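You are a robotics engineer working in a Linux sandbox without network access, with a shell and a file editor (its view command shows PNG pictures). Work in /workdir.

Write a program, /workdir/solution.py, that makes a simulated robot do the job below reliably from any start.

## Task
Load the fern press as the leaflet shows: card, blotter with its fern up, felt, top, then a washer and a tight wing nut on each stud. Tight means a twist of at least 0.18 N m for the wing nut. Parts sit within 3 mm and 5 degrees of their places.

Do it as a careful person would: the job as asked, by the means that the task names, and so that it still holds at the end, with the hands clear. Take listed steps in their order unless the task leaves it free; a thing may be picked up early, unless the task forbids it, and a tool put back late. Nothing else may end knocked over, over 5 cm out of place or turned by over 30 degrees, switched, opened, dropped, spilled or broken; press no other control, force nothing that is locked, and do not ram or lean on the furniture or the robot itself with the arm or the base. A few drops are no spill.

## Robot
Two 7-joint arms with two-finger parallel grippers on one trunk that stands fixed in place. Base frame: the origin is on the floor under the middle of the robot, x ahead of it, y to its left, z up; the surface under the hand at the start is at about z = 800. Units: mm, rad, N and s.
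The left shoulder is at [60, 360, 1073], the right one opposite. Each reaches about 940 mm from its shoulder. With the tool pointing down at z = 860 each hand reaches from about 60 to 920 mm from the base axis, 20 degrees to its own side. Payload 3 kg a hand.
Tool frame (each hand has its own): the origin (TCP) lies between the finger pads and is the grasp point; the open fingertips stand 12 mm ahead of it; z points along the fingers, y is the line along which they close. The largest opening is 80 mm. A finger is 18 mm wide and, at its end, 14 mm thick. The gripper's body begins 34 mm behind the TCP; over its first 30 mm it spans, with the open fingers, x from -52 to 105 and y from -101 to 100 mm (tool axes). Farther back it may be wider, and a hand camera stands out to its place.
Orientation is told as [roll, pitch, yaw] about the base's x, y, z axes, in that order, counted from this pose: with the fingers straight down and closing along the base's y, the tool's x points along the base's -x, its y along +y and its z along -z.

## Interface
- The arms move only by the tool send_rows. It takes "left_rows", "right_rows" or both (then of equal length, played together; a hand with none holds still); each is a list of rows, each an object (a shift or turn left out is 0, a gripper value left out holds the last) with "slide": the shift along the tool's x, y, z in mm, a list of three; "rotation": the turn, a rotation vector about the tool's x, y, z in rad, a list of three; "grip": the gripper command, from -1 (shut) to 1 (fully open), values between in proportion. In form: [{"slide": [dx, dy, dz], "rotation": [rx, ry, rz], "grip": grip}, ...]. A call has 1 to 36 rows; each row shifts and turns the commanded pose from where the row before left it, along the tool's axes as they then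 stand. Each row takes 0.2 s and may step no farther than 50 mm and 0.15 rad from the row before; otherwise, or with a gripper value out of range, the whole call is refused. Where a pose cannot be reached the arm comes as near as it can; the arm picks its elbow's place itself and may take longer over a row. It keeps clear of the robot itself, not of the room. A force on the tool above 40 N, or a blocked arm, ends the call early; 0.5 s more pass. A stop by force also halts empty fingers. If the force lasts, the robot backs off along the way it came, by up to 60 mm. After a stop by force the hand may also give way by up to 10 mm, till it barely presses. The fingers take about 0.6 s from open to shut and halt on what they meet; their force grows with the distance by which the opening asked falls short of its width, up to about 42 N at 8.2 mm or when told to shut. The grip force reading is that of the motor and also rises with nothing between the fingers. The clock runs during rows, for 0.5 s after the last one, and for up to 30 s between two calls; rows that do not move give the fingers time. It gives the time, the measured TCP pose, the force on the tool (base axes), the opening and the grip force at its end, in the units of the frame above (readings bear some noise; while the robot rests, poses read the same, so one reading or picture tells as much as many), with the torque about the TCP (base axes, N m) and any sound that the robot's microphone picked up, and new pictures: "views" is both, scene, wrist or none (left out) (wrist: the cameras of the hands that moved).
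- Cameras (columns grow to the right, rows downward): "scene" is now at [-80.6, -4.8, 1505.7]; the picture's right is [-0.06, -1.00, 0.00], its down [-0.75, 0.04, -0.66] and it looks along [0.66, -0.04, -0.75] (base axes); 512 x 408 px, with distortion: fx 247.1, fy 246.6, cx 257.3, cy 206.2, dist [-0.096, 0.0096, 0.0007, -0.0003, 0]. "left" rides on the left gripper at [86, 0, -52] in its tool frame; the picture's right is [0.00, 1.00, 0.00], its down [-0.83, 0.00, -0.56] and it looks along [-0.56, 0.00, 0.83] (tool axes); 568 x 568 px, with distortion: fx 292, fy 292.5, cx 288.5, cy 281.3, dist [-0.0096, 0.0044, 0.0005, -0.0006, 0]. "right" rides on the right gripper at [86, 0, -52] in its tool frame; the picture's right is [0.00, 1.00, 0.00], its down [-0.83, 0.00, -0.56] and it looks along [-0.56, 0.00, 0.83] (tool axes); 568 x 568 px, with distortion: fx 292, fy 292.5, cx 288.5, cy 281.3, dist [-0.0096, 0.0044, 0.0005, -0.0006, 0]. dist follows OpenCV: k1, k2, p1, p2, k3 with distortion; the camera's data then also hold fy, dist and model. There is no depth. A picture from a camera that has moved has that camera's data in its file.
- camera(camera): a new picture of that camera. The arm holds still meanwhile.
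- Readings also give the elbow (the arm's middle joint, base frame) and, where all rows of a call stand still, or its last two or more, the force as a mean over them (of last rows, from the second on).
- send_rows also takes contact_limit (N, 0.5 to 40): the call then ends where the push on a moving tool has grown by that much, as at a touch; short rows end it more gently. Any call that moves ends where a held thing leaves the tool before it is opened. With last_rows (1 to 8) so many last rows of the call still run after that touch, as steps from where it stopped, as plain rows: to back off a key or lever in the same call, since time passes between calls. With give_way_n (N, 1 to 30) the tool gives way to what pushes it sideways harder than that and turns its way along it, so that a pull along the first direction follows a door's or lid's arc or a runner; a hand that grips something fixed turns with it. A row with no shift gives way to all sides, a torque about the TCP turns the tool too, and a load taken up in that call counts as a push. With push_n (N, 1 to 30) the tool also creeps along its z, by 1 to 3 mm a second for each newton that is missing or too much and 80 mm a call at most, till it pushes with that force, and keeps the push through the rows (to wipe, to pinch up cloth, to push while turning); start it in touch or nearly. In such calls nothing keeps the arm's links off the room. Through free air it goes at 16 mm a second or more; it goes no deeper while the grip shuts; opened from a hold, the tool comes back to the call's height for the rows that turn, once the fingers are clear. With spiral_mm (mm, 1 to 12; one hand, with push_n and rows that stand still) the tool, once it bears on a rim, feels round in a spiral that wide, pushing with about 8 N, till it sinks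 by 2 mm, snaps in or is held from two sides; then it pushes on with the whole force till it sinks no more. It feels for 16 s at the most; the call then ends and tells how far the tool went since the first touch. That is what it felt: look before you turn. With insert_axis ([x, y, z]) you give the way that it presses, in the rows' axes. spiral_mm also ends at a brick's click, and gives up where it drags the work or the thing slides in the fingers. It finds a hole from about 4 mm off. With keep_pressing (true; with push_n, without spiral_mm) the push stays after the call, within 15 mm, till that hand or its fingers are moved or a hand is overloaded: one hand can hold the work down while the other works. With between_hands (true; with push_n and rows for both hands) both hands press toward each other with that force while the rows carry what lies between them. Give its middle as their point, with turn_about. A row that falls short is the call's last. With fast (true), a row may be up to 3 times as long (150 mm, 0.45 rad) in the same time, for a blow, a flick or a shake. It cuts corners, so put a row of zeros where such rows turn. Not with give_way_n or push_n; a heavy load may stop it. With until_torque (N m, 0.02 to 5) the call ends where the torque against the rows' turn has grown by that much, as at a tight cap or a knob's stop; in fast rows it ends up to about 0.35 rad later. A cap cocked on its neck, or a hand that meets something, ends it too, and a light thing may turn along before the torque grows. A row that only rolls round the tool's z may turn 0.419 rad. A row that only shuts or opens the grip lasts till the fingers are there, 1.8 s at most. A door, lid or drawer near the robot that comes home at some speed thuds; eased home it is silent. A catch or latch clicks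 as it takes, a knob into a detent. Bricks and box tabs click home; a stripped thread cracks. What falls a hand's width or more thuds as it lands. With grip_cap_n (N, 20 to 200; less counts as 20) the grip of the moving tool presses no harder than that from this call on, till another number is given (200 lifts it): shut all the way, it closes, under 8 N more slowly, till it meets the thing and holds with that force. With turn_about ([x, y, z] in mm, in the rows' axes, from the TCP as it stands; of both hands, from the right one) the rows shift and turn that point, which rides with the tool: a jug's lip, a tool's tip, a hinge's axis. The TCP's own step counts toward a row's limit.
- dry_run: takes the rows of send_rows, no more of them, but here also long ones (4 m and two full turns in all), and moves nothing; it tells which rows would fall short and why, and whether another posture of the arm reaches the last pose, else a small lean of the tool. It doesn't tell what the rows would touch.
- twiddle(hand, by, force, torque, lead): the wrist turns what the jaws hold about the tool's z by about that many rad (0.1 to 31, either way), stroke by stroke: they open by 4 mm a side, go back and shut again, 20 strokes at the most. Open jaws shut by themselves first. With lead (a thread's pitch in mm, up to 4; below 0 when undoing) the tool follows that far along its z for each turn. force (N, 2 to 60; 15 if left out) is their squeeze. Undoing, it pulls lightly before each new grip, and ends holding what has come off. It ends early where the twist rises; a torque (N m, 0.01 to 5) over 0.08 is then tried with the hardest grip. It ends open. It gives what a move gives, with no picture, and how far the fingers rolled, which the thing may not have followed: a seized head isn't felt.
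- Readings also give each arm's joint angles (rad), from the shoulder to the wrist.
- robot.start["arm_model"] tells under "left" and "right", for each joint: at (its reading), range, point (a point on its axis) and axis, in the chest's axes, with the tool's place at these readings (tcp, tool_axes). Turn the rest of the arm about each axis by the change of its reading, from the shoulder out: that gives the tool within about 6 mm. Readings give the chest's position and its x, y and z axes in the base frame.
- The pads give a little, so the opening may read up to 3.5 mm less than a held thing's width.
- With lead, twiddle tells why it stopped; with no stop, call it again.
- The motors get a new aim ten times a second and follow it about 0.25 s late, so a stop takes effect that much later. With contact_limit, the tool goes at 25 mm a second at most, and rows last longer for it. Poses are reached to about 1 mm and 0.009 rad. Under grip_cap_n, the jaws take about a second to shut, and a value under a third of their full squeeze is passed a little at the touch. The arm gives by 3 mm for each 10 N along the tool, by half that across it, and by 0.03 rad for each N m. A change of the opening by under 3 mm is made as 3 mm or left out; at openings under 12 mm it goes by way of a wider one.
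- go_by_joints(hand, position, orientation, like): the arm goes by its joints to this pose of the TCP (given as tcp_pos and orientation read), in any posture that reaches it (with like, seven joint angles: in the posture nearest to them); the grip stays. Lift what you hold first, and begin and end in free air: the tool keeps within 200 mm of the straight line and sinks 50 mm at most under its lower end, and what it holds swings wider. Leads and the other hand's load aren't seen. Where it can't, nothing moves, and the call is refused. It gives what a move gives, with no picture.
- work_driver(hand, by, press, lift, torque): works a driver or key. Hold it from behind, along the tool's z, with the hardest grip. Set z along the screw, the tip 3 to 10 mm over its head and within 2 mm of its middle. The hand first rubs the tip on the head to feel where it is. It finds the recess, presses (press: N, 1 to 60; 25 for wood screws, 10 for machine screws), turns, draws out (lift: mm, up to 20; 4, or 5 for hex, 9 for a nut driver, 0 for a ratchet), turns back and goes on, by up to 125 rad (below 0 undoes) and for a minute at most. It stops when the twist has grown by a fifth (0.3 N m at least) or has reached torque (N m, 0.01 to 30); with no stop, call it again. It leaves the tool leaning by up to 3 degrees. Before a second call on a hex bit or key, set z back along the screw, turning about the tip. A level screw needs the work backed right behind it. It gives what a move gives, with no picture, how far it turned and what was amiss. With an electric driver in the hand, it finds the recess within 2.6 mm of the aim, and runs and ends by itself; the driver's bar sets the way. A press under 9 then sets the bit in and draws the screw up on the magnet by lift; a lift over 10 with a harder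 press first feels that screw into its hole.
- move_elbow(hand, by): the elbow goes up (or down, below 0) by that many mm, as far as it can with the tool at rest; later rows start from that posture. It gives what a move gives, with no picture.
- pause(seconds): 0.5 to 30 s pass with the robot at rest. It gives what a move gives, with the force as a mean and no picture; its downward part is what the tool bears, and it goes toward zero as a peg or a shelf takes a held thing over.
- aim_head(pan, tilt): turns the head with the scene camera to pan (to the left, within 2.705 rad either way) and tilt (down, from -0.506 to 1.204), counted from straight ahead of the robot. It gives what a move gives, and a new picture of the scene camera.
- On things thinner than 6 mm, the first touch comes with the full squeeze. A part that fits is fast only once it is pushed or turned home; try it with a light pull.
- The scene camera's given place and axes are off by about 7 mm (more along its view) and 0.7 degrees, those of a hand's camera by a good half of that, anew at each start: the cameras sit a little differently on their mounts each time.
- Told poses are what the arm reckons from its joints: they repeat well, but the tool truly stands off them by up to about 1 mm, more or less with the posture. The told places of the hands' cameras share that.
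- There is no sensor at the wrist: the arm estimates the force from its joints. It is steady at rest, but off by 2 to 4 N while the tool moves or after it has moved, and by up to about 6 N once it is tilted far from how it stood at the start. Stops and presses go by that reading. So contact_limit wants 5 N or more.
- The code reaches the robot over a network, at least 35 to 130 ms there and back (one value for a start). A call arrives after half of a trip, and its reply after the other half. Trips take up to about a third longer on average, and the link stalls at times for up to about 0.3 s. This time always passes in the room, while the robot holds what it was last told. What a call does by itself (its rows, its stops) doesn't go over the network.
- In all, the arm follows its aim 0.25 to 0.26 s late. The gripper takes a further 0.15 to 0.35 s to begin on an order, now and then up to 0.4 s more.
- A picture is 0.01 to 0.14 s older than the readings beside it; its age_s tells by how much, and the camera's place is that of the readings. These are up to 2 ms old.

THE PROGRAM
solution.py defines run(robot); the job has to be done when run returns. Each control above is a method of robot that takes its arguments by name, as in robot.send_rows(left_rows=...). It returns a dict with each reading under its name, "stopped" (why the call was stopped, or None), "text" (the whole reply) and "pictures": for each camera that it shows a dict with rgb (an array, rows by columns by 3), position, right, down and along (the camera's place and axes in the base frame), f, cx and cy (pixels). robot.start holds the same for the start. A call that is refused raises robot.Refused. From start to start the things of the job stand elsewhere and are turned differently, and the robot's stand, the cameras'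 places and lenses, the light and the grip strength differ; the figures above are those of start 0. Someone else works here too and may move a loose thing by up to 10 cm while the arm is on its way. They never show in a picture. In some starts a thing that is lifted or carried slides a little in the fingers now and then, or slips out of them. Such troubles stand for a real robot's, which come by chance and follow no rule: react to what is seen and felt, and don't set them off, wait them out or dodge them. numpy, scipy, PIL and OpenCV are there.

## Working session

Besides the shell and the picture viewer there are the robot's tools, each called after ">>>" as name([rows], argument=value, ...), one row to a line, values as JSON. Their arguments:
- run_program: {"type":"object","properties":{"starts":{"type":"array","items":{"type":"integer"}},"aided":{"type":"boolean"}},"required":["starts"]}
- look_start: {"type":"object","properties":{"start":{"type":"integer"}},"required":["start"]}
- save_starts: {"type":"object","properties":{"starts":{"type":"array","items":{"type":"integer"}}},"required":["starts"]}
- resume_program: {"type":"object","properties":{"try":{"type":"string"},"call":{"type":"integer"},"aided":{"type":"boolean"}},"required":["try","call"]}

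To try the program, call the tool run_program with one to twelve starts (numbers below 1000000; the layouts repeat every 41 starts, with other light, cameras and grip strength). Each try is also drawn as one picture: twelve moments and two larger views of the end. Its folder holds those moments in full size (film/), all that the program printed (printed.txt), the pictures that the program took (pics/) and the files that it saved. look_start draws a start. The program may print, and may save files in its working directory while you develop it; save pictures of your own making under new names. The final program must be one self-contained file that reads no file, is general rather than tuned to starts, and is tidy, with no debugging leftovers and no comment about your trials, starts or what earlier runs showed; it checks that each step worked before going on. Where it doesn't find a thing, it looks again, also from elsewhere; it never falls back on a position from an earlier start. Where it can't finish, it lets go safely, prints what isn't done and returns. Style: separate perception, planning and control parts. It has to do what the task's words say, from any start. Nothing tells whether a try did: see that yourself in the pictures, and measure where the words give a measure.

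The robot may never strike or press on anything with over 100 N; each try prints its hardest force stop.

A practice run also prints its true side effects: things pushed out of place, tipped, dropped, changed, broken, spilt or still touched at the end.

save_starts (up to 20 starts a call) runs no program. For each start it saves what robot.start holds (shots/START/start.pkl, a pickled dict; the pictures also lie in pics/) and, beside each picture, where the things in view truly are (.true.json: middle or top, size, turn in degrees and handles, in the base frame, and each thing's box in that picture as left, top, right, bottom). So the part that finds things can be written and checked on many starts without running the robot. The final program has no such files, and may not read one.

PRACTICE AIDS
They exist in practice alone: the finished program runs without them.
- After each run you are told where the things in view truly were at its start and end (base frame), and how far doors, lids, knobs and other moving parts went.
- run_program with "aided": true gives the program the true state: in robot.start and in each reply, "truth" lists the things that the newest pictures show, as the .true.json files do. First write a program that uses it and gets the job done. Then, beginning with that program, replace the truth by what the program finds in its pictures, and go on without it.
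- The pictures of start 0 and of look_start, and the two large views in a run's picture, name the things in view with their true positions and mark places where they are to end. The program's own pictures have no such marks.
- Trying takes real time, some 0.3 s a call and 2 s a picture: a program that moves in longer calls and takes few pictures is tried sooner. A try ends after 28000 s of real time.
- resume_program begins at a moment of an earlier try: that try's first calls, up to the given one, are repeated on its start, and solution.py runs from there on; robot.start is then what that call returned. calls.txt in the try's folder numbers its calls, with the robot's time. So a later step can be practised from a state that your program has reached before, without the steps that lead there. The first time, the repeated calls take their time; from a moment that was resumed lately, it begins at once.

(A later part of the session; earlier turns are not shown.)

```bash
cd /workdir; cat src/g_job.py
```

```text
# =============================================================================
# The job
# =============================================================================

GOOD_MATCH = 0.55
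# Places to look at on each half of the board, and how far the camera is turned outward (degrees).
SWEEPS = (((60, 190, 90), (-95, 230, 0), (-95, 70, 0)),
          ((150, 120, 90), (100, 330, 90), (-80, 330, 90), (-90, 100, 90)))
FEELING_OFFSETS = [np.zeros(3)] + [radius * heading((k + radius) * np.pi / 2) for radius in (0.8, 1.3) for k in range(4)]
HOLDING_FORCE = 10.0


def sure(body, what, least=GOOD_MATCH):
    if body is None or body.match < least:
        raise Setback(f"the {what} is not where it was looked for")
    return body.pose


def best(bodies):
    return max(bodies, key=lambda body: body.match, default=None)


class Job:
    def __init__(self, robot):
        self.link = Link(robot)
        self.hands = {name: Hand(self.link, name) for name in SIDES}
        self.place = None

    def other(self, hand):
        return self.hands["right" if hand.name == "left" else "left"]

    def take(self, name):
        """Gives one hand the table to itself."""
        self.other(self.hands[name]).park()
        return self.hands[name]

    def carrier(self):
        return next((hand for hand in self.hands.values() if hand.held is not None), None)

    def attempt(self, step, *arguments, tries=5):
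        for remaining in range(tries)[::-1]:
            try:
                return step(*arguments)
            except Setback as setback:
                print(f"{step.__name__}: {setback}")
                if not remaining:
                    raise

    # ---- finding things

    def survey(self):
        for hand in self.hands.values():
            hand.park()
        scene = View(self.link.call("camera", camera="scene")["pictures"]["scene"], Camera())
        board = find_board(scene)
        if board is None:
            raise Setback("the board is not in view")
        self.place = place = Workplace(board)
        views = []
        for hand in self.hands.values():
            own = []
            for x, y, distance, yaw in ((-25, 120, 390, 0), (0, 100, 275, -75), (-15, 20, 262, 70), (-25, 0, 200, 0)):
                target = place.base((x, y * hand.side, BASE_THICKNESS))
                hand.move(look_pose(target, distance, tool_axes(board.yaw + hand.side * yaw * DEG)), rest=1, opening=80)
                own.append(hand.view())
            base = calibrate(own, place.base)
            if hand.name == "left":
                hand.park()
            place.base = sure(base, "press base", 0)
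            views += own
        board = place.base.at(*-np.array(BASE_PLACE))
        mat = locate(views, MAT, board, 10, 1 * DEG, LOOSE_SLACK)
        top = locate(views, TOP, mat.pose.at(*TOP_PLACE), 15, 2 * DEG, LOOSE_SLACK)
        washers = [locate(views[3:] + views[:3], WASHER, mat.pose.at(*at), 8, 0, (6, 6, 4, 0, 0, 0))
                   for at in RAIL_PLACES]
        refine_calibration(views, [base] + [body for body in [mat, top] + washers if body.match > GOOD_MATCH])
        place.base, place.top = sure(base, "press base"), top.pose
        place.board = mat.pose.at_height(base.pose.p[2])
        place.washers = [washer.pose for washer in washers]
        place.racked = {name: slot_pose(place.board, slot) for name, slot in zip(SHEETS, SLOTS)}
        for hand in self.hands.values():
            hand.place = place
            balance_colours([view for view in views if view.camera is hand.camera], place.board)
        self.name_sheets()

    def name_sheets(self):
        """From the bluest to the brownest they are felt, blotter and card."""
        hand, warmth = self.take("right"), {}
        for sheet in list(self.place.racked.values())[::-1]:
            warmth[sheet] = np.median(face_tints(self.view_racked(hand, sheet), sheet.at(0, 0, 3)).sum(1))
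        self.place.racked = dict(zip(("felt", "blotter", "card"), sorted(warmth, key=warmth.get)))

    def track_base(self, views, radius=8.0):
        place = self.place
        shape = press_shape(place.stack_height, "top" in place.stack)
        body = locate(views, shape, place.base, radius, radius / 150, (6, 6, 0.5, 0, 0, 0.08))
        place.base = sure(body, "press base", 0.45 if radius < 20 else 0.6).at_height(place.board.p[2])

    def find_base(self, hand):
        """Looks where the press was, and all around if it is not there."""
        try:
            self.track_base([hand.look(self.place.deck((-10, 0, 0)), 200)])
        except Setback:
            wide = hand.look(self.place.deck((-10, 0, 0)), 340)
            wide.screens = []
            self.track_base([wide], 115)
            self.track_base([hand.look(self.place.deck((-10, 0, 0)), 200)])

    def sweep(self):
        """Wide views of the table, one half at a time."""
        for stations in SWEEPS:
            for name in sorted(SIDES, key=lambda name: self.hands[name].aim.p[2]):
                hand = self.take(name)
                yield hand, [hand.look(self.place.board((x, y * hand.side, 0)), 260, -hand.side * yaw * DEG)
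                             for x, y, yaw in stations]

    # ---- sheets

    def view_racked(self, hand, sheet):
        hand.travel(sheet_grasp(sheet.at(85, 0, 42), False), rest=1, opening=80)
        return hand.view()

    def load_sheet(self, name):
        hand = self.take("right")
        if hand.held is None and name in self.place.racked:
            self.pick_sheet(hand, name)
        if hand.held is not None:
            self.lay_sheet(hand, name)
        self.square_sheet(name)

    def pick_sheet(self, hand, name):
        expected = self.place.racked[name]
        view = self.view_racked(hand, expected)
        view.screens = []
        sheet = sure(find_racked_sheet([view], name, expected), name, 0.4)
        flip = name == "blotter" and shows_fern(view, sheet)
        hand.travel(sheet_grasp(sheet, flip).shifted(UP * 60), rest=1, opening=36)
        close = hand.view()
        close.screens = []
        sheet = sure(find_racked_sheet([view, close], name, sheet), name, 0.4)
        grasp = sheet_grasp(sheet, flip)
        hand.move(grasp.shifted(UP * 40), grasp, step=15)
        if abs(hand.grip(0, 200) - SHEETS[name] + 1) > 2:
            hand.grip(36)
            raise Setback(f"the fingers missed the {name}")
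        hand.held = SHEET_IN_HAND
        upright = grasp.shifted((sheet((-SHEET_HALF, 0, 0)) - grasp.p) * (1, 1, 0))
        hand.move(upright.shifted(UP * 5), upright.shifted(UP * 30), step=10)

    def watch_sheet(self, hand, name, radius):
        """Finds how the sheet sits in the hand, and where the base is, by the other hand's camera."""
        view = self.other(hand).view()
        body = locate([view], SHEET_SHAPES[name], hand.pose @ hand.held, radius, radius / 150,
                      (8, 8, 0.7, 0.005, 0.02, 0.1))
        hand.held = hand.pose.inverse() @ sure(body, f"held {name}", 0.45)
        view.screens.append(Box(body.pose, (-70, 70), (-70, 70), (-3, 3)))
        self.track_base([view])

    def lay_sheet(self, hand, name):
        place, thickness = self.place, SHEETS[name]
        far_edge = SHEET_HALF - 2.5 - 0.55 * thickness

        def goal(lift):
            return (sloped_sheet(place.deck, thickness, LAY_SLOPE, far_edge) @ hand.held.inverse()).shifted(UP * lift)

        place.racked.pop(name, None)
        height = travel_height(place, hand.aim, place.base, 2 * SHEET_HALF)
        # Leaning sideways first keeps the wrist away from its straight posture.
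        over = Pose(place.base((-10, -20, 0)), tool_axes(place.base.yaw + np.pi / 2, 30 * DEG, 115 * DEG))
        hand.move(hand.aim.at_height(height), over.at_height(height), goal(90), goal(55), step=35)
        self.other(hand).look(place.base((0, 0, 30)), 280, -np.pi / 2, 10 * DEG)
        self.watch_sheet(hand, name, 22)
        hand.move(goal(8), step=12, rest=1)
        self.watch_sheet(hand, name, 8)
        hand.move(goal(0.5), step=4)
        for opening in (30, 55):
            hand.grip(opening)
            hand.move(hand.aim.at(0, -12, 0), step=6)
        hand.grip(80)
        hand.move(*lowering_poses(place.deck, hand.aim, 80, far_edge))
        hand.move(hand.aim.shifted(-place.base.R[:, 0] * 34), step=4)
        hand.move(hand.aim.shifted(place.base.R @ (-10, -20, 90)))

    def square_sheet(self, name):
        """Checks that the sheet lies flat between the studs, and nudges it to the middle."""
        hand, place = self.take("right"), self.place
        for nudges_left in (3, 2, 1, 0):
            view = hand.look(place.deck((-10, 0, 0)), 190)
            self.track_base([view])
            sheet = sure(find_laid_sheet(view, name, place.deck), f"laid {name}")
            off = np.abs(place.base.local(sheet.p)[:2]).max()
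            stroke = nudge_stroke(place, sheet)
            if (off < 1.8 and sheet.tilt < DEG) or not nudges_left or not stroke:
                break
            hand.travel(stroke[0].shifted(UP * 10), opening=NUDGE_OPENING)
            hand.settle(stroke[0], 0.5)
            hand.move(hand.aim.shifted(stroke[1].p - hand.pose.p), step=1.5)
            hand.move(stroke[0])
        if off > 3 or sheet.tilt > DEG:
            raise Setback(f"the {name} lies off its place")
        place.stack.append(name)

    # ---- top

    def load_top(self):
        hand, place = self.take("left"), self.place
        if hand.held is None:
            self.find_base(hand)
            self.pick_top(hand)
        for aside, lift, radius in ((25, 22, 10), (22, 6, 4)):
            goal = place.base.at(aside, 0, STUD_HEIGHT + lift) @ hand.held.inverse()
            hand.move(hand.aim.at_height(goal.p[2]), goal, step=25, rest=1)
            view = hand.view()
            poses = [hand.pose @ hand.held.at(0, 0, -slid) for slid in np.arange(0, 16, 2.5)]
            top = sure(fit([view], TOP, poses, (4, 1, 6, 0.003, 0.05, 0.005))[0], "held top", 0.45)
            hand.held = hand.pose.inverse() @ top
            view.screens.append(Box(top, (-75, 75), (-75, 75), (0, TOP_THICKNESS)))
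            self.track_base([view], radius)
        hand.settle(place.base.at(0, 0, STUD_HEIGHT + 4) @ hand.held.inverse())
        seat = place.deck @ hand.held.inverse()
        hand.probe(hand.aim.at_height(seat.p[2] - 5), step=2)
        if hand.pose.p[2] > seat.p[2] + 3:
            raise Setback("the top did not go over the studs")
        hand.grip(45)
        place.stack.append("top")
        place.top = None

    def pick_top(self, hand):
        place = self.place
        view = hand.look(place.top((-10, 0, TOP_THICKNESS)), 200)
        top = sure(locate([view], TOP, place.top, 15, 4 * DEG, LOOSE_SLACK), "top")
        held = Pose((0, 0, TIP + 1.5 + TOP_THICKNESS), TOOL_DOWN)
        hand.pick(Grasp(top @ held.inverse(), 2 * HANDLE_HALF[1], 45), top, tolerance=3)
        hand.held = held
        hand.move(hand.aim.shifted(UP * 20), step=10)

    # ---- studs

    def pinpoint_stud(self, hand, number):
        """The stud's tip as this hand reckons it, and the last view of it."""
        place = self.place
        for again in (False, True):
            if again:
                self.find_base(hand)
            stud = place.stud(number)
            views = hand.circle(stud((0, 0, STUD_HEIGHT + 30)), place.outward(hand.side) + np.pi / 2)
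            body = locate(views, stud_shape(place.stack_height + 5), stud, 5, 0, (3, 3, 2, 0, 0, 0))
            if body.match > 0.45:
                break
        return sure(body, "stud", 0.45)((0, 0, STUD_HEIGHT)), views[0]

    def lower_onto_stud(self, hand, tip, depth):
        """Feels for the stud with the hole of the held part."""
        axes, hole = tool_axes(swing_and_yaw(hand.aim.R)[1]), hand.held.p
        for offset in FEELING_OFFSETS:
            hand.settle(Pose(tip + offset + UP * 2.5 - axes @ hole, axes))
            hand.probe(hand.aim.shifted(-UP * (2.5 + depth)), step=1.3)
            print("on stud", hand.pose(hole) - tip, hand.force)
            if hand.held is None:
                raise Setback("the part left the fingers")
            if hand.pose(hole)[2] < tip[2] - 4.5:
                return
            hand.move(hand.aim.shifted(UP * 4))
        raise Setback("the hole did not go over the stud")

    # ---- washers

    def inspect_washer(self, hand, expected):
        place = self.place
        views = hand.close_views(expected.p)
        body = locate(views, WASHER, expected, 8, 0, (4, 4, 2, 0, 0, 0))
        place.washers = [pose for pose in place.washers if pose is not expected]
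        place.washers.append(sure(body, "washer"))
        return body.pose

    def pick_washer(self, number):
        place = self.place
        side = SIDES[place.side_of(place.stud(number).p)]
        washer = max(place.washers, key=lambda pose: side * place.board.local(pose.p)[1])
        hand = self.take(place.side_of(washer.p))
        washer = self.inspect_washer(hand, washer)
        grasp = washer_grasp(place, washer, hand.model)
        if grasp is None:
            raise Setback("there is no room to take the washer")
        hand.pick(grasp, washer)
        hand.held = Pose(hand.held.p * (1, 0, 1), TOOL_DOWN)
        hand.move(hand.aim.shifted(UP * 12), step=6, rest=1)
        self.check_washer_held(hand, hand.view())
        place.washers.remove(washer)
        return hand

    def check_washer_held(self, hand, view):
        poses = [view.tool @ hand.held.shifted(UP * slid) for slid in (0, 2, 4)]
        body = fit([view], WASHER, poses, (2, 0.5, 1, 0.01, 0.2, 0), True)[0]
        print("washer in hand", hand.held.p, view.tool.local(body.pose.p))
        if body.match < 0.45:
            hand.grip(30)
        sure(body, "held washer", 0.45)

    def load_washer(self, number):
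        place = self.place
        hand = self.carrier() or self.pick_washer(number)
        tip, view = self.pinpoint_stud(hand, number)
        self.check_washer_held(hand, view)
        self.lower_onto_stud(hand, tip, 9)
        hand.grip(30)
        hand.move(hand.aim.shifted(UP * 35), step=15, rest=1, opening=50)
        seat = Pose(tip).at_height(place.deck.p[2])
        sure(locate([hand.view()], WASHER, seat, 1.5, 0, (1, 1, 1, 0, 0, 0)), "washer on its stud", 0.45)
        place.washer_on.add(number)

    # ---- nuts

    def find_nuts(self):
        place = self.place
        for hand, views in self.sweep():
            seen = [pose(NUT_MIDDLE) for pose in place.nuts + list(place.nut_on.values())]
            for view, area in itertools.product(views, place.search_areas()):
                for spot in brass_spots(view, area):
                    if place.side_of(spot) == hand.name and all(flat_distance(spot, old) > 24 for old in seen):
                        nut = self.inspect_nut(hand, spot)
                        seen += [spot] if nut is None else [spot, nut(NUT_MIDDLE)]
            if len(place.nuts) + len(place.nut_on) >= len(STUDS):
                return

    def inspect_nut(self, hand, spot):
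        """Looks closely for a nut near a spot and notes it; returns its pose or None."""
        place = self.place
        body = fit_nut(hand.close_views(spot), spot)
        print(f"[{len(LOG)-1}] nut {body.match:.2f}", place.board.local(body.pose.p), f"tilt {body.pose.tilt/DEG:.0f}")
        gone = [spot, body.pose(NUT_MIDDLE)]
        place.nuts = [pose for pose in place.nuts if min(flat_distance(pose(NUT_MIDDLE), p) for p in gone) > 9]
        if body.match < GOOD_MATCH or any(flat_distance(body.pose.p, old.p) < 9 for old in place.nut_on.values()):
            return None
        place.nuts.append(body.pose)
        return body.pose

    def pick_nut(self):
        """Takes a nut upright by its boss, after turning it over as often as that needs."""
        place = self.place
        if not place.nuts:
            self.find_nuts()
        if not place.nuts:
            raise Setback("no loose nut is in sight")
        nuts = sorted(place.nuts, key=lambda pose: flat_distance(pose.p, place.base.p))
        spot = next((nut for nut in nuts if nut_grasp(place, nut, self.hands[place.side_of(nut.p)].model)),
                    nuts[0])(NUT_MIDDLE)
        for _ in range(5):
            hand = self.take(place.side_of(spot))
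            nut = self.inspect_nut(hand, spot)
            if nut is None:
                raise Setback("the nut is not where it was looked for")
            grasp = boss_grasp(place, nut, hand.model) if nut.tilt < 10 * DEG else None
            if grasp is not None:
                hand.pick(grasp, nut)
                hand.held = Pose(hand.held.p * (1, 0, 1), TOOL_DOWN)
                place.nuts.remove(nut)
                hand.view()
                return hand
            spot = self.turn_nut(hand, nut)
        raise Setback("the nut does not stand up")

    def turn_nut(self, hand, nut):
        """Stands a nut on the press top if that can be done, else lays it where there is room."""
        place = self.place
        grasp = nut_grasp(place, nut, hand.model)
        if grasp is None:
            raise Setback("there is no room to take the nut")
        hand.pick(grasp, nut, force=20, tolerance=np.inf)
        place.nuts.remove(nut)
        hand.move(hand.aim.at(0, 0, -25), step=10, rest=1)
        view = hand.view()
        body = fit([view], NUT, [view.tool @ hand.held], (2, 2, 2, 0.3, 0.2, 0.3), True)[0]
        print(f"[{len(LOG)-1}] nut in hand {body.match:.2f} op {hand.opening}/{grasp.width:.1f} lean {standing_lean(hand.held)/DEG:.0f}"
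              f" -> {standing_lean(view.tool.inverse() @ body.pose)/DEG:.0f}", body.offset()[:3], body.offset()[3:] / DEG)
        if body.match > GOOD_MATCH:
            hand.held = view.tool.inverse() @ body.pose
        opening = hand.opening + 8
        pose = (stand_up_pose(place, hand.held, opening, hand.model, hand.side)
                or lay_down_pose(place, hand.held, opening, hand.side))
        spot = (pose @ hand.held)(NUT_MIDDLE)
        hand.set_down(pose, opening)
        print("set down", hand.pose.p - pose.p, hand.force)
        return spot

    def load_nut(self):
        place = self.place
        hand = self.carrier() or self.pick_nut()
        number = min(place.washer_on - set(place.nut_on), key=lambda number: -hand.side * STUDS[number][1])
        tip, view = self.pinpoint_stud(hand, number)
        self.lower_onto_stud(hand, tip, 10)
        nut, outward = hand.pose @ hand.held, place.outward(hand.side)
        hand.held, place.nut_on[number] = None, nut
        hand.play([Pose(hand.aim.p, tool_axes(outward + np.pi / 2))])
        nut, _ = hand.screw_stroke(nut, outward - np.pi / 2, 0.4)
        hand.regrip(nut, outward + np.pi / 2)
        place.nut_on[number], _ = hand.screw_stroke(nut, outward, 0.4)
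        hand.grip(WING_CLEARANCE)

    # ---- tightening

    def hold_press(self, hand):
        """Bears on the top's edge, since the press would spin before a nut is tight."""
        pose = holding_pose(self.place, hand.side)
        hand.travel(pose.shifted(UP * 10), opening=0)
        free = hand.force[2]
        if not hand.probe(pose.shifted(-UP * 10), step=2):
            raise Setback("the fingers did not meet the top")
        for _ in range(4):
            missing = HOLDING_FORCE - (hand.force[2] - free)
            print("hold", hand.pose.p - pose.p, hand.force, free)
            if missing < 1.5:
                break
            hand.play([hand.aim.shifted(-UP * missing / 6)])

    def tighten(self, hand, number):
        """Runs a nut down till it locks; returns how far it went."""
        place = self.place
        spot = place.stud(number).at_height(place.nut_on[number].p[2])(NUT_MIDDLE)
        seen = sure(fit_nut(hand.close_views(spot), spot), "nut on its stud")
        outward = place.outward(hand.side)
        yaw = outward + 30 * DEG + wrap(seen.yaw - outward - 30 * DEG, np.pi)
        nut = Pose.level(seen.p, yaw)
        hand.grip(WING_CLEARANCE)
        hand.travel(Pose(nut.p + UP * (BOSS_GRIP + 5), tool_axes(yaw)))
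        for _ in range(28):
            hand.regrip(nut, yaw)
            nut, locked = hand.screw_stroke(nut, outward - np.pi / 2, 0.4 if nut.p[2] > place.deck.p[2] + 4 else 0.25)
            place.nut_on[number], yaw = nut, outward + np.pi / 2
            if locked:
                break
        hand.grip(WING_CLEARANCE)
        print("tightened", number, nut.p[2] - place.deck.p[2], seen.p[2] - nut.p[2], self.other(hand).force)
        if not locked:
            raise Setback("the nut does not get tight")
        return seen.p[2] - nut.p[2]

    def tighten_side(self, name):
        hand = self.hands[name]
        holder = self.take(self.other(hand).name)
        self.find_base(holder)
        self.hold_press(holder)
        for number in range(len(STUDS)):
            if STUDS[number][1] * hand.side > 0:
                self.tighten(hand, number)
        hand.park()

    def run(self):
        self.attempt(self.survey, tries=1)
        for name in SHEETS:
            self.attempt(self.load_sheet, name, tries=3)
        self.attempt(self.load_top, tries=3)
        self.attempt(self.find_base, self.hands["left"], tries=1)
        self.attempt(self.find_nuts, tries=2)
        for number in range(4):
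            self.attempt(self.load_washer, number, tries=3)
        for number in range(4):
            self.attempt(self.load_nut, tries=3)
        for name in SIDES:
            self.attempt(self.tighten_side, name, tries=1)


def run(robot):
    Job(robot).run()
```

```bash
cd /workdir; cat src/f_control.py
```

```text
# =============================================================================
# Control
# =============================================================================

TURN_STEP, ROLL_STEP = 0.145, 0.32          # of one row


class Setback(Exception):
    """A step did not work out; the job may look again and retry it."""


class Link:
    """Passes calls to the robot and keeps its newest readings."""

    def __init__(self, robot):
        self.robot = robot
        self.readings = dict(robot.start)

    def call(self, control, **arguments):
        try:
            reply = getattr(self.robot, control)(**arguments)
        except self.robot.Refused as refusal:
            raise Setback(f"{control} was refused: {refusal}") from None
        self.readings.update(reply)
        return reply


class Arm:
    """Moves one hand through poses given in the base frame."""

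    def __init__(self, link, name):
        self.link, self.name = link, name
        self.model = ArmModel(link.readings, name)
        self.aim = self.pose            # where the last row left the commanded pose
        self.held = None                # pose of what it carries, in the tool frame

    def reading(self, what):
        return np.array(self.link.readings[f"{self.name}_{what}"], float)

    @property
    def pose(self):
        axes = Rotation.from_euler("xyz", self.reading("orientation")).as_matrix()
        return Pose(self.reading("tcp_pos"), axes @ TOOL_DOWN)

    @property
    def opening(self):
        return float(self.reading("opening"))

    @property
    def force(self):
        return self.reading("ft_force")

    @property
    def roll(self):
        return self.reading("joint angles")[6]

    def play(self, poses, opening=None, **options):
        """One row for each pose. Returns why the robot stopped early, or None."""
        for first in range(0, len(poses), 36):
            batch, rows, last = poses[first:first + 36], [], self.aim
            for pose in batch:
                rows.append({"slide": last.local(pose.p).tolist(),
                             "rotation": turn_vector(last.R.T @ pose.R).round(7).tolist()})
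                last = pose
            if opening is not None:
                rows[:2][-1]["grip"] = float(np.clip(opening / 40 - 1, -1, 1))
            stopped = self.link.call("send_rows", **{f"{self.name}_rows": rows}, **options)["stopped"]
            self.aim = last
            if opening or self.opening < 1 or "left the tool" in str(stopped):
                self.held = None
            if stopped or np.linalg.norm(self.pose.p - last.p) > 12:
                self.aim = self.pose
                return stopped or "the pose is out of reach"
        return None

    def route(self, goals, step):
        """Poses one row apart along straight lines through the goals."""
        poses, begin = [], self.aim
        yaw = self.model.unwound_yaw(begin, self.roll)
        for goal in goals:
            swing, (swing_end, yaw_end) = swing_and_yaw(begin.R)[0], swing_and_yaw(goal.R)
            spin = wrap(yaw_end - yaw)
            if abs(spin) > 0.3:
                spin = self.model.unwound_yaw(goal) - yaw
            bend = np.linalg.norm(swing_end - swing)
            rolling = bend < 0.05 and abs(spin) > 0.5       # rows that only roll may turn farther
            turn_rows = 0 if rolling else np.hypot(abs(spin) + 0.5 * bend, bend) / TURN_STEP
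            count = int(np.ceil(max(np.linalg.norm(goal.p - begin.p) / step, turn_rows, 1e-6)))
            on_way = np.clip(spin, *vec(-1, 1) * (count * TURN_STEP - bend)) if rolling else spin
            for s in np.arange(1, count + 1) / count:
                axes = turn(swing + s * (swing_end - swing)) @ tool_axes(yaw + s * on_way)
                poses.append(Pose(begin.p + s * (goal.p - begin.p), axes))
            for angle in np.linspace(on_way, spin, int(np.ceil(abs(spin - on_way) / ROLL_STEP)) + 1)[1:]:
                poses.append(Pose(goal.p, turn(swing_end) @ tool_axes(yaw + angle)))
            begin, yaw = goal, yaw + spin
        return poses

    def move(self, *goals, step=45.0, opening=None, rest=0):
        """Through free air; raises a Setback where the hand does not get there."""
        poses = self.route(goals, step)
        stopped = self.play(poses + poses[-1:] * rest, opening)
        if stopped:
            raise Setback(stopped)
        miss = self.pose.p - self.aim.p
        twisted = turn_vector(self.pose.R @ self.aim.R.T)
        share = 1.0 if np.linalg.norm(miss) > 3.5 or np.linalg.norm(twisted) > 0.025 else 0.2
        self.aim = self.aim.turned(share * twisted).shifted(share * miss)

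    def probe(self, goal, step=1.0, limit=8.0):
        """Creeps toward the goal; tells whether it touched something on the way."""
        return bool(self.play(self.route([goal], step), contact_limit=limit))

    def grip(self, opening, force=None):
        """Sets the opening and waits for the fingers; returns the opening reached."""
        options = {} if force is None else {"grip_cap_n": force}
        self.play([self.aim], opening, **options)
        return self.opening

    def settle(self, goal, within=0.3, rounds=7):
        """Corrects the aim till the measured place is the goal's; the joints move in coarse steps."""
        self.play(self.route([goal], 10))
        for round_number in range(rounds):
            miss = goal.p - self.pose.p
            if np.linalg.norm(miss * (1, 1, 0.3)) < within + 0.03 * round_number:
                break
            self.play([self.aim.shifted(0.7 * miss / max(1, np.linalg.norm(miss) / 2))])


SIDES = {"left": 1, "right": -1}
PARK = vec(400, 470, 1130)
PITCH, WING_CLEARANCE, STOP_TORQUE = 1.0, 44.0, 0.4


class Hand(Arm):
    """An arm with its camera, at work in the workplace."""

    def __init__(self, link, name):
        super().__init__(link, name)
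        self.camera, self.side, self.place = Camera(), SIDES[name], None

    def view(self):
        picture = self.link.call("camera", camera=self.name)["pictures"][self.name]
        screens = self.place.screens() if self.place else ()
        return View(picture, self.camera, self.pose, self.opening, screens)

    def travel(self, goal, **options):
        """Up, across and down."""
        load = 0 if self.held is None else 2.4 * self.held.p[2]
        height = travel_height(self.place, self.aim, goal, load)
        corners = [pose.at_height(height) for pose in (self.aim, goal) if pose.p[2] < height]
        self.move(*corners, goal, **options)

    def park(self):
        rest = Pose(PARK * (1, self.side, 1), tool_axes(-self.side * 45 * DEG))
        if self.place is None:
            self.move(self.aim.at_height(rest.p[2]), rest)
        elif np.linalg.norm(self.aim.p - rest.p) > 30:
            self.travel(rest)

    def look(self, target, distance, yaw=0.0, lean=0.0):
        yaw += self.place.board.yaw
        self.travel(look_pose(target, distance, tool_axes(yaw, lean, yaw + np.pi)), rest=1,
                    opening=80 if self.held is None else None)
        return self.view()

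    def circle(self, point, last_yaw=None):
        """Views from three sides with the TCP at a point."""
        poses, views = viewpoints(self.place, point, self.side), []
        end = -self.aim.R[:, 0] if last_yaw is None else tool_axes(last_yaw)[:, 0]
        for pose in poses[::1 if poses[2].R[:, 0] @ end > 0 else -1]:
            (self.move if views else self.travel)(pose, rest=1, opening=80 if self.held is None else None)
            views.append(self.view())
        return views[::-1]

    def close_views(self, spot):
        return self.circle(vec(*spot[:2], max(spot[2] + 55, self.place.base.p[2] + 97)))

    def pick(self, grasp, thing, force=200, tolerance=2.0):
        """Comes down along the fingers and shuts them on a thing."""
        above, near = grasp.pose.at(0, 0, -22), grasp.pose.at(0, 0, -3)
        self.grip(grasp.opening)
        self.travel(above)
        if self.probe(near, step=5, limit=10):
            self.move(above)
            raise Setback("the fingers came down on something")
        self.settle(near if grasp.on_floor else grasp.pose, 0.5, 2)
        if grasp.on_floor:
            self.probe(self.aim.shifted(-UP * 8))
            self.play([self.aim.shifted(-UP * 0.8)])
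        held = self.pose.inverse() @ thing
        if self.grip(0, force) < 1 or abs(self.opening + 1.2 - grasp.width) > tolerance:
            self.grip(grasp.opening)
            self.move(above)
            raise Setback("the fingers missed")
        self.held = held

    def set_down(self, pose, opening):
        self.travel(pose.shifted(UP * 18))
        if not self.probe(pose.shifted(UP * 3), step=5):
            self.probe(pose.shifted(-UP * 8))
        self.grip(opening)
        self.move(self.aim.shifted(UP * 24), step=12)

    def screw_stroke(self, nut, end_yaw, step):
        """Turns a gripped nut clockwise up to a yaw. Returns its new pose and whether it locked."""
        yaw = swing_and_yaw(self.aim.R)[1]
        angle = (yaw - end_yaw) % (2 * np.pi)
        begin = self.aim.p
        angles = np.linspace(0, angle, int(np.ceil(angle / step)) + 1)[1:]
        stopped = self.play([Pose(begin - UP * PITCH * a / (2 * np.pi), tool_axes(yaw - a)) for a in angles],
                            until_torque=STOP_TORQUE)
        locked = bool(stopped) or self.opening > 2 * BOSS_RADIUS + 0.5
        turned = (yaw - swing_and_yaw(self.pose.R)[1] + 0.1) % (2 * np.pi) - 0.1
        print(f"stroke {turned/DEG:.0f}/{angle/DEG:.0f} op {self.opening}", self.pose.p - nut.p, self.force,
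              f"T {self.reading('torque')[2]}", "LOCKED" if locked else "")
        if locked:
            turned -= np.arctan2(self.opening / 2 - 1, 9)
        return Pose.level(nut.p - UP * PITCH * turned / (2 * np.pi), yaw - turned), locked

    def regrip(self, nut, yaw):
        """Opens, rolls back around the nut and shuts on its boss again."""
        if self.opening < WING_CLEARANCE - 3:
            self.grip(WING_CLEARANCE)
        self.settle(Pose(nut.p + UP * BOSS_GRIP, tool_axes(yaw)), 0.5, 3)
        if abs(self.grip(0, 200) + 1.2 - 2 * BOSS_RADIUS) > 2.5:
            self.grip(WING_CLEARANCE)
            raise Setback("the fingers missed the nut's boss")
```

```bash
cd /workdir; cat src/e_plan.py src/d_*.py
```

```text
class Workplace:
    """Where the things were last seen."""

    def __init__(self, board):
        self.board, self.base = board, board.at(*BASE_PLACE)
        self.racked = {}                # name: pose of each sheet still in its slot
        self.stack = []                 # what lies in the press
        self.top = None                 # while it lies loose
        self.washers, self.nuts = [], []        # those lying loose
        self.washer_on, self.tight = set(), set()       # numbers of studs
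        self.nut_on = {}                # number of a stud: pose of its nut

    @property
    def stack_height(self):
        return BASE_THICKNESS + sum(SHEETS.get(name, TOP_THICKNESS) for name in self.stack)

    @property
    def deck(self):
        """The middle of the uppermost face in the press."""
        return self.base.at(0, 0, self.stack_height)

    def stud(self, number):
        return self.base.at(*STUDS[number], 0)

    def side_of(self, point):
        return "left" if self.base.local(point)[1] > 0 else "right"

    def outward(self, side):
        """The yaw at which a hand's camera points away from the other hand."""
        return self.base.yaw - side * np.pi / 2

    def floors(self):
        """What a part may lie on."""
        board, under = self.board, -MAT_THICKNESS
        boxes = [Box(board, (-210, 600), (-900, 900), (under - 60, under)),
                 Box(board, (-150, 150), (-310, 310), (under - 9, 0)),
                 Box(board.at(RAIL_PLACES[0][0], 0, 0), (-4, 4), (-95, 95), (-9, RAIL_HEIGHT)),
                 Box(self.base, (-75, 75), (-75, 75), (-9, self.stack_height))]
        boxes += [Box(board.at(*slot), (-12, 12), (-35, 35), (-9, 20)) for slot in SLOTS]
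        boxes += [Box(board.at(*TOP_PLACE), (-60, 60), (y - 5, y + 5), (-20, 0)) for y in (-35, 35)]
        top = self.deck.at(0, 0, -TOP_THICKNESS) if "top" in self.stack else self.top
        if top is not None:
            boxes += [Box(top, (-75, 75), (-75, 75), (0, TOP_THICKNESS)),
                      Box(top, (-50, 50), (-11, 11), (0, TOP_THICKNESS + HANDLE_HEIGHT))]
        return boxes

    def sheets(self):
        return [Box(pose, (-x, x), (-y, y), (-3, 3))
                for pose in self.racked.values() for x, y in ((70, 48), (48, 70), (59, 59))]

    def screens(self):
        """What blocks the sight, a little smaller than it is so that its own edges show."""
        outline = ((73.5, 73.5),) if "top" in self.stack else ((66, 44), (44, 66))
        return [Box(self.base, (-x, x), (-y, y), (0, self.stack_height - 2)) for x, y in outline]

    def backdrop(self):
        """The leaflet leans back from just behind the mat's left half; other things stand farther off."""
        leaflet = self.board.at(158, 0, -MAT_THICKNESS) @ Pose(R=turn(EY * 30 * DEG))
        return [Box(leaflet, (0, 300), (-30, 700), (0, 320)), Box(self.board, (340, 700), (-700, 700), (0, 300))]

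    def obstacles(self, besides=None):
        """What a hand must not touch."""
        boxes = self.floors() + self.sheets() + self.backdrop()
        boxes += [Box(self.stud(number), (-3, 3), (-3, 3), (0, STUD_HEIGHT)) for number in range(4)]
        boxes += [Box(pose, (-9, 9), (-9, 9), (0, 2)) for pose in self.washers if pose is not besides]
        for pose in self.nuts + list(self.nut_on.values()):
            if pose is not besides:
                boxes += [Box(pose, (-7, 7), (-7, 7), (0, 9)), Box(pose, (-17, 17), (-2, 2), (5, 19))]
        return boxes

    def search_areas(self):
        """Where loose parts may lie: on and around the mat, and on the press."""
        return [Box(self.board, (-215, 260), (-420, 420), (0, 0)), Box(self.deck, (-75, 75), (-75, 75), (0, 0))]

    def floor_height(self, point):
        return max([box.pose.p[2] + box.half[2] for box in self.floors()
                    if np.all(np.abs(box.pose.local(point)[:2]) < box.half[:2])], default=0.0)

    def hover(self, points):
        """How far a resting part seems to float, which is the error of its measured height."""
        return UP * np.clip(min(box.distance(points).min() for box in self.floors()), -1.5, 1.5)

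    def free_spot(self, side):
        """The place on one half of the mat that is farthest from everything."""
        spots = self.board([(x, side * y, 5) for x in (-105, -90) for y in range(150, 270, 10)])
        room = np.min([box.distance(spots) for box in self.obstacles()[2:]], 0)
        return spots[np.argmax(room)] - UP * 5


@functools.lru_cache
def hand_boxes(opening):
    """The hand in the tool frame: the fingertips as they are, the rest with 3 mm to spare."""
    tool, boxes = Pose(), []
    for side in (-1, 1):
        for half, y, z in ((9, (0, 14.5), (-7, TIP)), (12, (4, 23), (-15, -7)), (13, (8, 29.5), (-35, -15))):
            boxes.append(Box(tool, (-half, half), side * (opening / 2 + np.array(y)), z))
    return boxes + [Box(tool, (-34, 34), (-104, 104), (-115, -32)), Box(tool, (-55, -28), (-20, 20), (-85, -45)),
                    Box(tool, (28, 113), (-28, 28), (-95, -43)), Box(tool, (-50, 50), (-50, 50), (-260, -112))]


@functools.lru_cache
def hand_points(opening):
    return np.vstack([box.edge_points(np.clip(0.3 * box.half.min(), 2.5, 8)) for box in hand_boxes(opening)])


def clearance(tool, opening, obstacles):
    """The least gap between the hand and the obstacles, counted up to 20 mm."""
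    hand, points, gap = hand_boxes(opening), tool(hand_points(opening)), 20.0
    for obstacle in obstacles:
        nearest = obstacle.distance(points).min()
        gap = min(gap, nearest)
        if nearest < 40 and obstacle.half.max() < 100:
            edges = tool.local(obstacle.edge_points(4))
            gap = min(gap, *(box.distance(edges).min() for box in hand))
        if gap < 0:
            break
    return gap


SIGHT, LENS = vec(-0.561, 0, 0.828), vec(86, 0, -52)        # of a hand camera, in the tool frame


def look_pose(target, distance, axes):
    """The tool's pose that centres the target in its camera."""
    return Pose(target - axes @ (LENS + distance * SIGHT), axes)


def viewpoints(place, point, side):
    """Three poses at a point, a quarter turn apart, drawn back from the leaflet where need be."""
    for back in range(0, 100, 20):
        poses = [Pose(point - back * place.board.R[:, 0], tool_axes(place.outward(side) + quarter * np.pi / 2))
                 for quarter in (-1, 0, 1)]
        if clearance(poses[1], 80, place.backdrop()) > 12:
            break
    return poses


def travel_height(place, begin, goal, load):
    """The TCP height at which the hand, and a load hanging so far below the TCP, pass over all."""
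    highest = place.base.p[2] + STUD_HEIGHT + 12
    line = np.linspace(begin.p, goal.p, 12)
    if any(flat_distance(point, sheet.p) < 200 for sheet in place.racked.values() for point in line):
        highest = place.board.p[2] + 2 * SHEET_HALF
    lean = max(np.arccos(np.clip(-pose.R[2, 2], -1, 1)) for pose in (begin, goal))
    return highest + 15 + max(load, TIP, 110 * np.sin(lean) - 35 * np.cos(lean))


SHEET_GRIP, PAD_LENGTH = 30.0, 19.0                 # both from the fingertips
SHEET_IN_HAND = Pose((0, 0, TIP + SHEET_HALF - SHEET_GRIP), np.c_[UP, -EX, -EY])
LAY_SLOPE, RELEASE_SLOPE = 33 * DEG, 47 * DEG       # the flattest at which the hand clears the mat


def sheet_grasp(sheet, flip):
    """Takes an upright sheet by its top edge; without flip, its z face will be laid up."""
    upright = Pose(sheet((SHEET_HALF - SHEET_GRIP + TIP, 0, 0)), tool_axes(bearing(sheet.R[:, 2]) + np.pi / 2))
    return upright.turned(UP * np.pi * flip)


def sloped_sheet(deck, thickness, slope, far_edge):
    """A sheet whose far lower edge lies on the deck while its near edge is raised."""
    return deck @ Pose(EX * far_edge, turn(EY * slope)) @ Pose((-SHEET_HALF, 0, thickness / 2))


def lowering_poses(deck, tool, opening, far_edge):
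    """With the jaws open, the lower finger lets the sheet's near edge down to the deck."""
    heel = vec(0, opening / 2, TIP - PAD_LENGTH)            # of the pad; it bears the sheet
    begin = deck.local(tool(heel))
    height = 2.5 + 14.5 * np.cos(RELEASE_SLOPE) + PAD_LENGTH * np.sin(RELEASE_SLOPE)
    length = np.hypot(far_edge - begin[0], begin[2])
    poses = []
    for share in np.linspace(0, 1, 9)[1:]:
        z = begin[2] + share * (height - begin[2])
        x = far_edge + min(1, 1.5 * share) * (SHEET_HALF - far_edge) - np.sqrt(length ** 2 - z ** 2)
        axes = turn(deck.R[:, 1] * share * (RELEASE_SLOPE - LAY_SLOPE)) @ tool.R
        poses.append(Pose(deck((x, begin[1], z)) - axes @ heel, axes))
    return poses


NUDGE_OPENING = 36.0


def nudge_stroke(place, sheet):
    """Where the fingers' sides begin and end to push a sheet toward the middle, or None."""
    off = place.base.local(sheet((0, 0, -20)))[:2]
    axis = np.argmax(np.abs(off))
    outward = place.base.R[:, axis] * np.sign(off[axis])
    height = max(BASE_THICKNESS + 2, place.stack_height + max(-1, 2 * SHEET_HALF * np.sin(sheet.tilt) - 15))
    end = place.base((0, 0, height + TIP)) + outward * (SHEET_HALF + 9.8)
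    for yaw in sorted((bearing(outward), bearing(-outward)), key=abs):
        stroke = [Pose(end + outward * back, tool_axes(yaw)) for back in (abs(off[axis]) + 5, 0)]
        if clearance(stroke[0], NUDGE_OPENING, place.obstacles()) > 1:
            return stroke
    return None


class Grasp:
    """A tool pose, the opening to come with and the width that the fingers should then meet."""

    def __init__(self, pose, width, opening, on_floor=False):
        self.pose, self.width, self.opening, self.on_floor = pose, width, opening, on_floor


def washer_grasp(place, washer, model):
    """Across the rim: past its underside where there is room, else with the tips on the floor."""
    obstacles, error = place.obstacles(washer), place.hover(washer(patch(7, 7)))
    width, middle = 2 * WASHER_RADIUS, washer.p - error
    for depth in (5.0, 2.5, 0.0):
        choices = []
        for yaw in place.board.yaw + np.arange(0, 360, 10) * DEG:
            tool = Pose(middle + UP * (TIP - depth), tool_axes(yaw))
            swept = [place.floor_height(tool((0, y, 0))) - middle[2] for y in (-29, -20, -11, 11, 20, 29)]
            if abs(tool.R[:, 1] @ washer.R[:, 2]) > 0.1 or (not depth and np.abs(swept).max() > 0.5):
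                continue
            gap = clearance(tool.shifted(UP * (0 if depth else 3)), width + 6, obstacles)
            if gap > 1:
                square = 0.1 * abs(np.cos(yaw - place.board.yaw))
                choices.append((min(gap, 2.5) + min(model.room(tool), 0.2) * 10 + square * (not depth), yaw))
        if choices:
            tool = Pose(washer.p + UP * (TIP - depth), tool_axes(max(choices)[1]))
            return Grasp(tool, width, width + 6, on_floor=not depth)
    return None


# Pairs of opposite points on a nut: the wing tips, across the boss, along the bore.
NUT_PINCHES = np.array([((17, 0, 12.5), (-17, 0, 12.5)), ((0, 7, 6), (0, -7, 6)), ((0, 0, 0), (0, 0, 14))])


def pinch_poses(first, second):
    """Tool poses that close on two points, the deep and upright ones first."""
    line = second - first
    slope = np.arcsin(unit(line)[2])
    slopes = np.unique(np.sign(slope) * np.maximum(abs(slope) - vec(23, 12) * DEG, 0))
    for reach, lean, rise, side in itertools.product((5.5, 3.5, 2, 1.2), (0, 15, -15, 30, -30, 42, -42),
                                                     sorted(slopes[np.abs(slopes) < 0.7], key=abs), (1, -1)):
        across = side * (heading(bearing(line)) * np.cos(rise) + UP * np.sin(rise))
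        along = turn(across * lean * DEG) @ unit(across * across[2] - UP)
        tips = (first + second) / 2 + along * (abs(line @ along) / 2 + reach)
        yield Pose(tips - along * TIP, np.c_[np.cross(across, along), across, along]), reach, abs(lean)


def standing_lean(held):
    """The lean away from the camera that would bring a held nut upright."""
    return np.arctan2(held.R[0, 2], -held.R[2, 2])


def rough_pinches(nut):
    """Level pairs of points on either side of a nut, whichever way it lies."""
    middle, points = nut(NUT_MIDDLE), nut(NUT.rows[:, :3])
    for angle in np.arange(0, 180, 15) * DEG:
        extent = (points - middle) @ heading(angle)
        yield middle + np.outer((extent.min(), extent.max()), heading(angle))


def nut_grasp(place, nut, model):
    """The best way to take a nut that is not ready on its boss, or None."""
    obstacles, error = place.obstacles(nut), place.hover(nut(NUT.rows[:, :3]))
    obstacles.sort(key=lambda box: box.distance(nut.p))
    choices = []
    for rank, pair in enumerate([*nut(NUT_PINCHES), *rough_pinches(nut)]):
        width = np.linalg.norm(pair[1] - pair[0])
        for tool, reach, lean in pinch_poses(*pair):
            wings_to_camera = tool.R[:, 0] @ nut.R[:, 2] > -0.2
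            cost = 4 * min(rank, 3) + 3 * (not wings_to_camera) + 3 / reach + lean / 15
            choices.append((cost, Grasp(tool, width, width + (6 if width > 18 else 12))))
    for _, grasp in sorted(choices, key=lambda choice: choice[0]):
        tool = grasp.pose.shifted(-error)
        if all(clearance(pose, opening, obstacles) > 0.3 for pose, opening in
               ((tool, grasp.opening), (tool, grasp.width - 1), (tool.at(0, 0, -20), grasp.opening))):
            if min(model.room(tool), model.room(tool.shifted(UP * 120))) > 0.1:
                return grasp
    return None


BOSS_GRIP = TIP + 1.5           # height of the TCP over the underside of an upright nut


def boss_grasp(place, nut, model):
    """From above and across the wings, or None."""
    tools = [Pose(nut.p + UP * BOSS_GRIP, tool_axes(nut.yaw + half)) for half in (0, np.pi)]
    tools.sort(key=lambda tool: abs(model.roll_offset(tool)))
    error = place.hover(nut.p[None])
    for tool in tools:
        if clearance(tool.shifted(-error), 22, place.obstacles(nut)) > 0.5:
            return Grasp(tool, 2 * BOSS_RADIUS, 22)
    return None


def set_down_pose(held, axes, spot):
    """The tool's pose at which a held nut, or the fingertips, just touch down at a spot."""
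    points = np.vstack([held(NUT.rows[:, :3]), [(-9, 0, TIP), (9, 0, TIP)]]) @ axes.T
    middle = axes @ held(NUT_MIDDLE)
    return Pose(spot - (middle[0], middle[1], points[:, 2].min()), axes)


def stand_up_pose(place, held, opening, model, side):
    """On the press top near an edge, since there the hand can lie almost level; or None."""
    lean = min(standing_lean(held), 82 * DEG)
    if lean < -10 * DEG or held.R[:, 2] @ vec(np.sin(lean), 0, -np.cos(lean)) < np.cos(26 * DEG):
        return None
    for edge, inset, less in itertools.product((side, -side), (50, 58), (0, 6 * DEG)):
        outward = place.base.yaw + edge * np.pi / 2
        tool = set_down_pose(held, tool_axes(outward, lean - less, outward), place.deck((0, edge * inset, 0)))
        if clearance(tool.shifted(UP), opening, place.obstacles()) > 0 and model.room(tool) > 0.1:
            return tool
    return None


def lay_down_pose(place, held, opening, side):
    """On a free spot of the mat, turned so that the nut comes to lie flat."""
    lean = np.clip(standing_lean(held) % (2 * np.pi) - np.pi / 2, 0, 40 * DEG)
    if abs(held.R[1, 2]) > 0.7 or held.R[0, 2] < -0.2:
        lean = 0.0
    tools = [set_down_pose(held, tool_axes(yaw, lean, yaw), place.free_spot(side))
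             for yaw in place.board.yaw + side * vec(45, 0, -45, -90) * DEG]
    return max(tools, key=lambda tool: min(clearance(tool.shifted(UP * 3), opening, place.obstacles()), 1))


def holding_pose(place, side):
    """Shut fingertips on one edge of the top, the hand leaning well away from the other studs."""
    outward = place.base.yaw + side * np.pi / 2
    axes = tool_axes(outward, 65 * DEG, outward)
    return Pose(place.deck((0, side * 62, 8.2)) - axes[:, 2] * TIP, axes)


# =============================================================================
# Planning
# =============================================================================

class ArmModel:
    """Kinematics of one arm, to foresee what it reaches and how its wrist must roll."""

    def __init__(self, start, name):
        model = start["arm_model"][name]
        chest = Pose(start["chest position"], np.transpose(start["chest axes"]))
        self.rest = np.array(model["at"])
        self.low, self.high = np.transpose(model["range"])
        self.points = chest(model["point"])
        self.axes = unit(np.array(model["axis"]) @ chest.R.T)
        self.tool = chest @ Pose(model["tcp"], np.transpose(model["tool_axes"]))
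        self.shoulder = self.points[0]
        self.sense = np.sign(self.axes[0][2])       # of the first joint about the vertical

    def forward(self, joints):
        """The tool's pose and the Jacobian (m and rad) at these joint angles."""
        R, p = np.eye(3), np.zeros(3)
        points, axes = [], []
        for point, axis, angle in zip(self.points, self.axes, joints - self.rest):
            points.append(R @ point + p)
            axes.append(R @ axis)
            R = R @ turn(axis * angle)
            p = points[-1] - R @ point
        tool = Pose(p, R) @ self.tool
        return tool, np.vstack([np.cross(axes, tool.p - points).T / 1000, np.transpose(axes)])

    def solve(self, pose):
        """Elbow-up joint angles for a pose, and the room (rad) left to the nearest limit."""
        side = bearing(pose.p - self.shoulder)
        roll = self.sense * (side - swing_and_yaw(pose.R)[1])
        joints = vec(self.sense * side, 0, 0, 2.2, 0, 0.9, roll)
        for _ in range(40):
            tool, jacobian = self.forward(joints)
            error = np.r_[(pose.p - tool.p) / 1000, turn_vector(pose.R @ tool.R.T)]
            if np.abs(error).max() < 5e-4:
                break
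            inverse = jacobian.T @ np.linalg.inv(jacobian @ jacobian.T + 2e-4 * np.eye(6))
            inward = np.clip(joints, self.low + 0.35, self.high - 0.35) - joints
            inward[6] = 0
            step = inverse @ error + 0.5 * (inward - inverse @ jacobian @ inward)
            joints = joints + step / max(1, np.abs(step).max() / 0.35)
        else:
            return joints, -1.0
        middle = (self.low[6] + self.high[6]) / 2
        joints[6] = middle + wrap(joints[6] - middle)
        stretch = joints[3] - 0.6                   # the elbow is straight near 0.47
        return joints, min(np.min(joints - self.low), np.min(self.high - joints), stretch)

    def room(self, pose):
        return self.solve(pose)[1]

    def roll_offset(self, pose):
        """How far the pose's yaw is from the one that has the last joint in mid range."""
        return self.sense * ((self.low[6] + self.high[6]) / 2 - self.solve(pose)[0][6])

    def unwound_yaw(self, pose, roll=None):
        """The pose's yaw, counted so that the last joint stays within its range."""
        roll = self.solve(pose)[0][6] if roll is None else roll
        expected = bearing(pose.p - self.shoulder) - self.sense * roll
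        return expected + wrap(swing_and_yaw(pose.R)[1] - expected)
```

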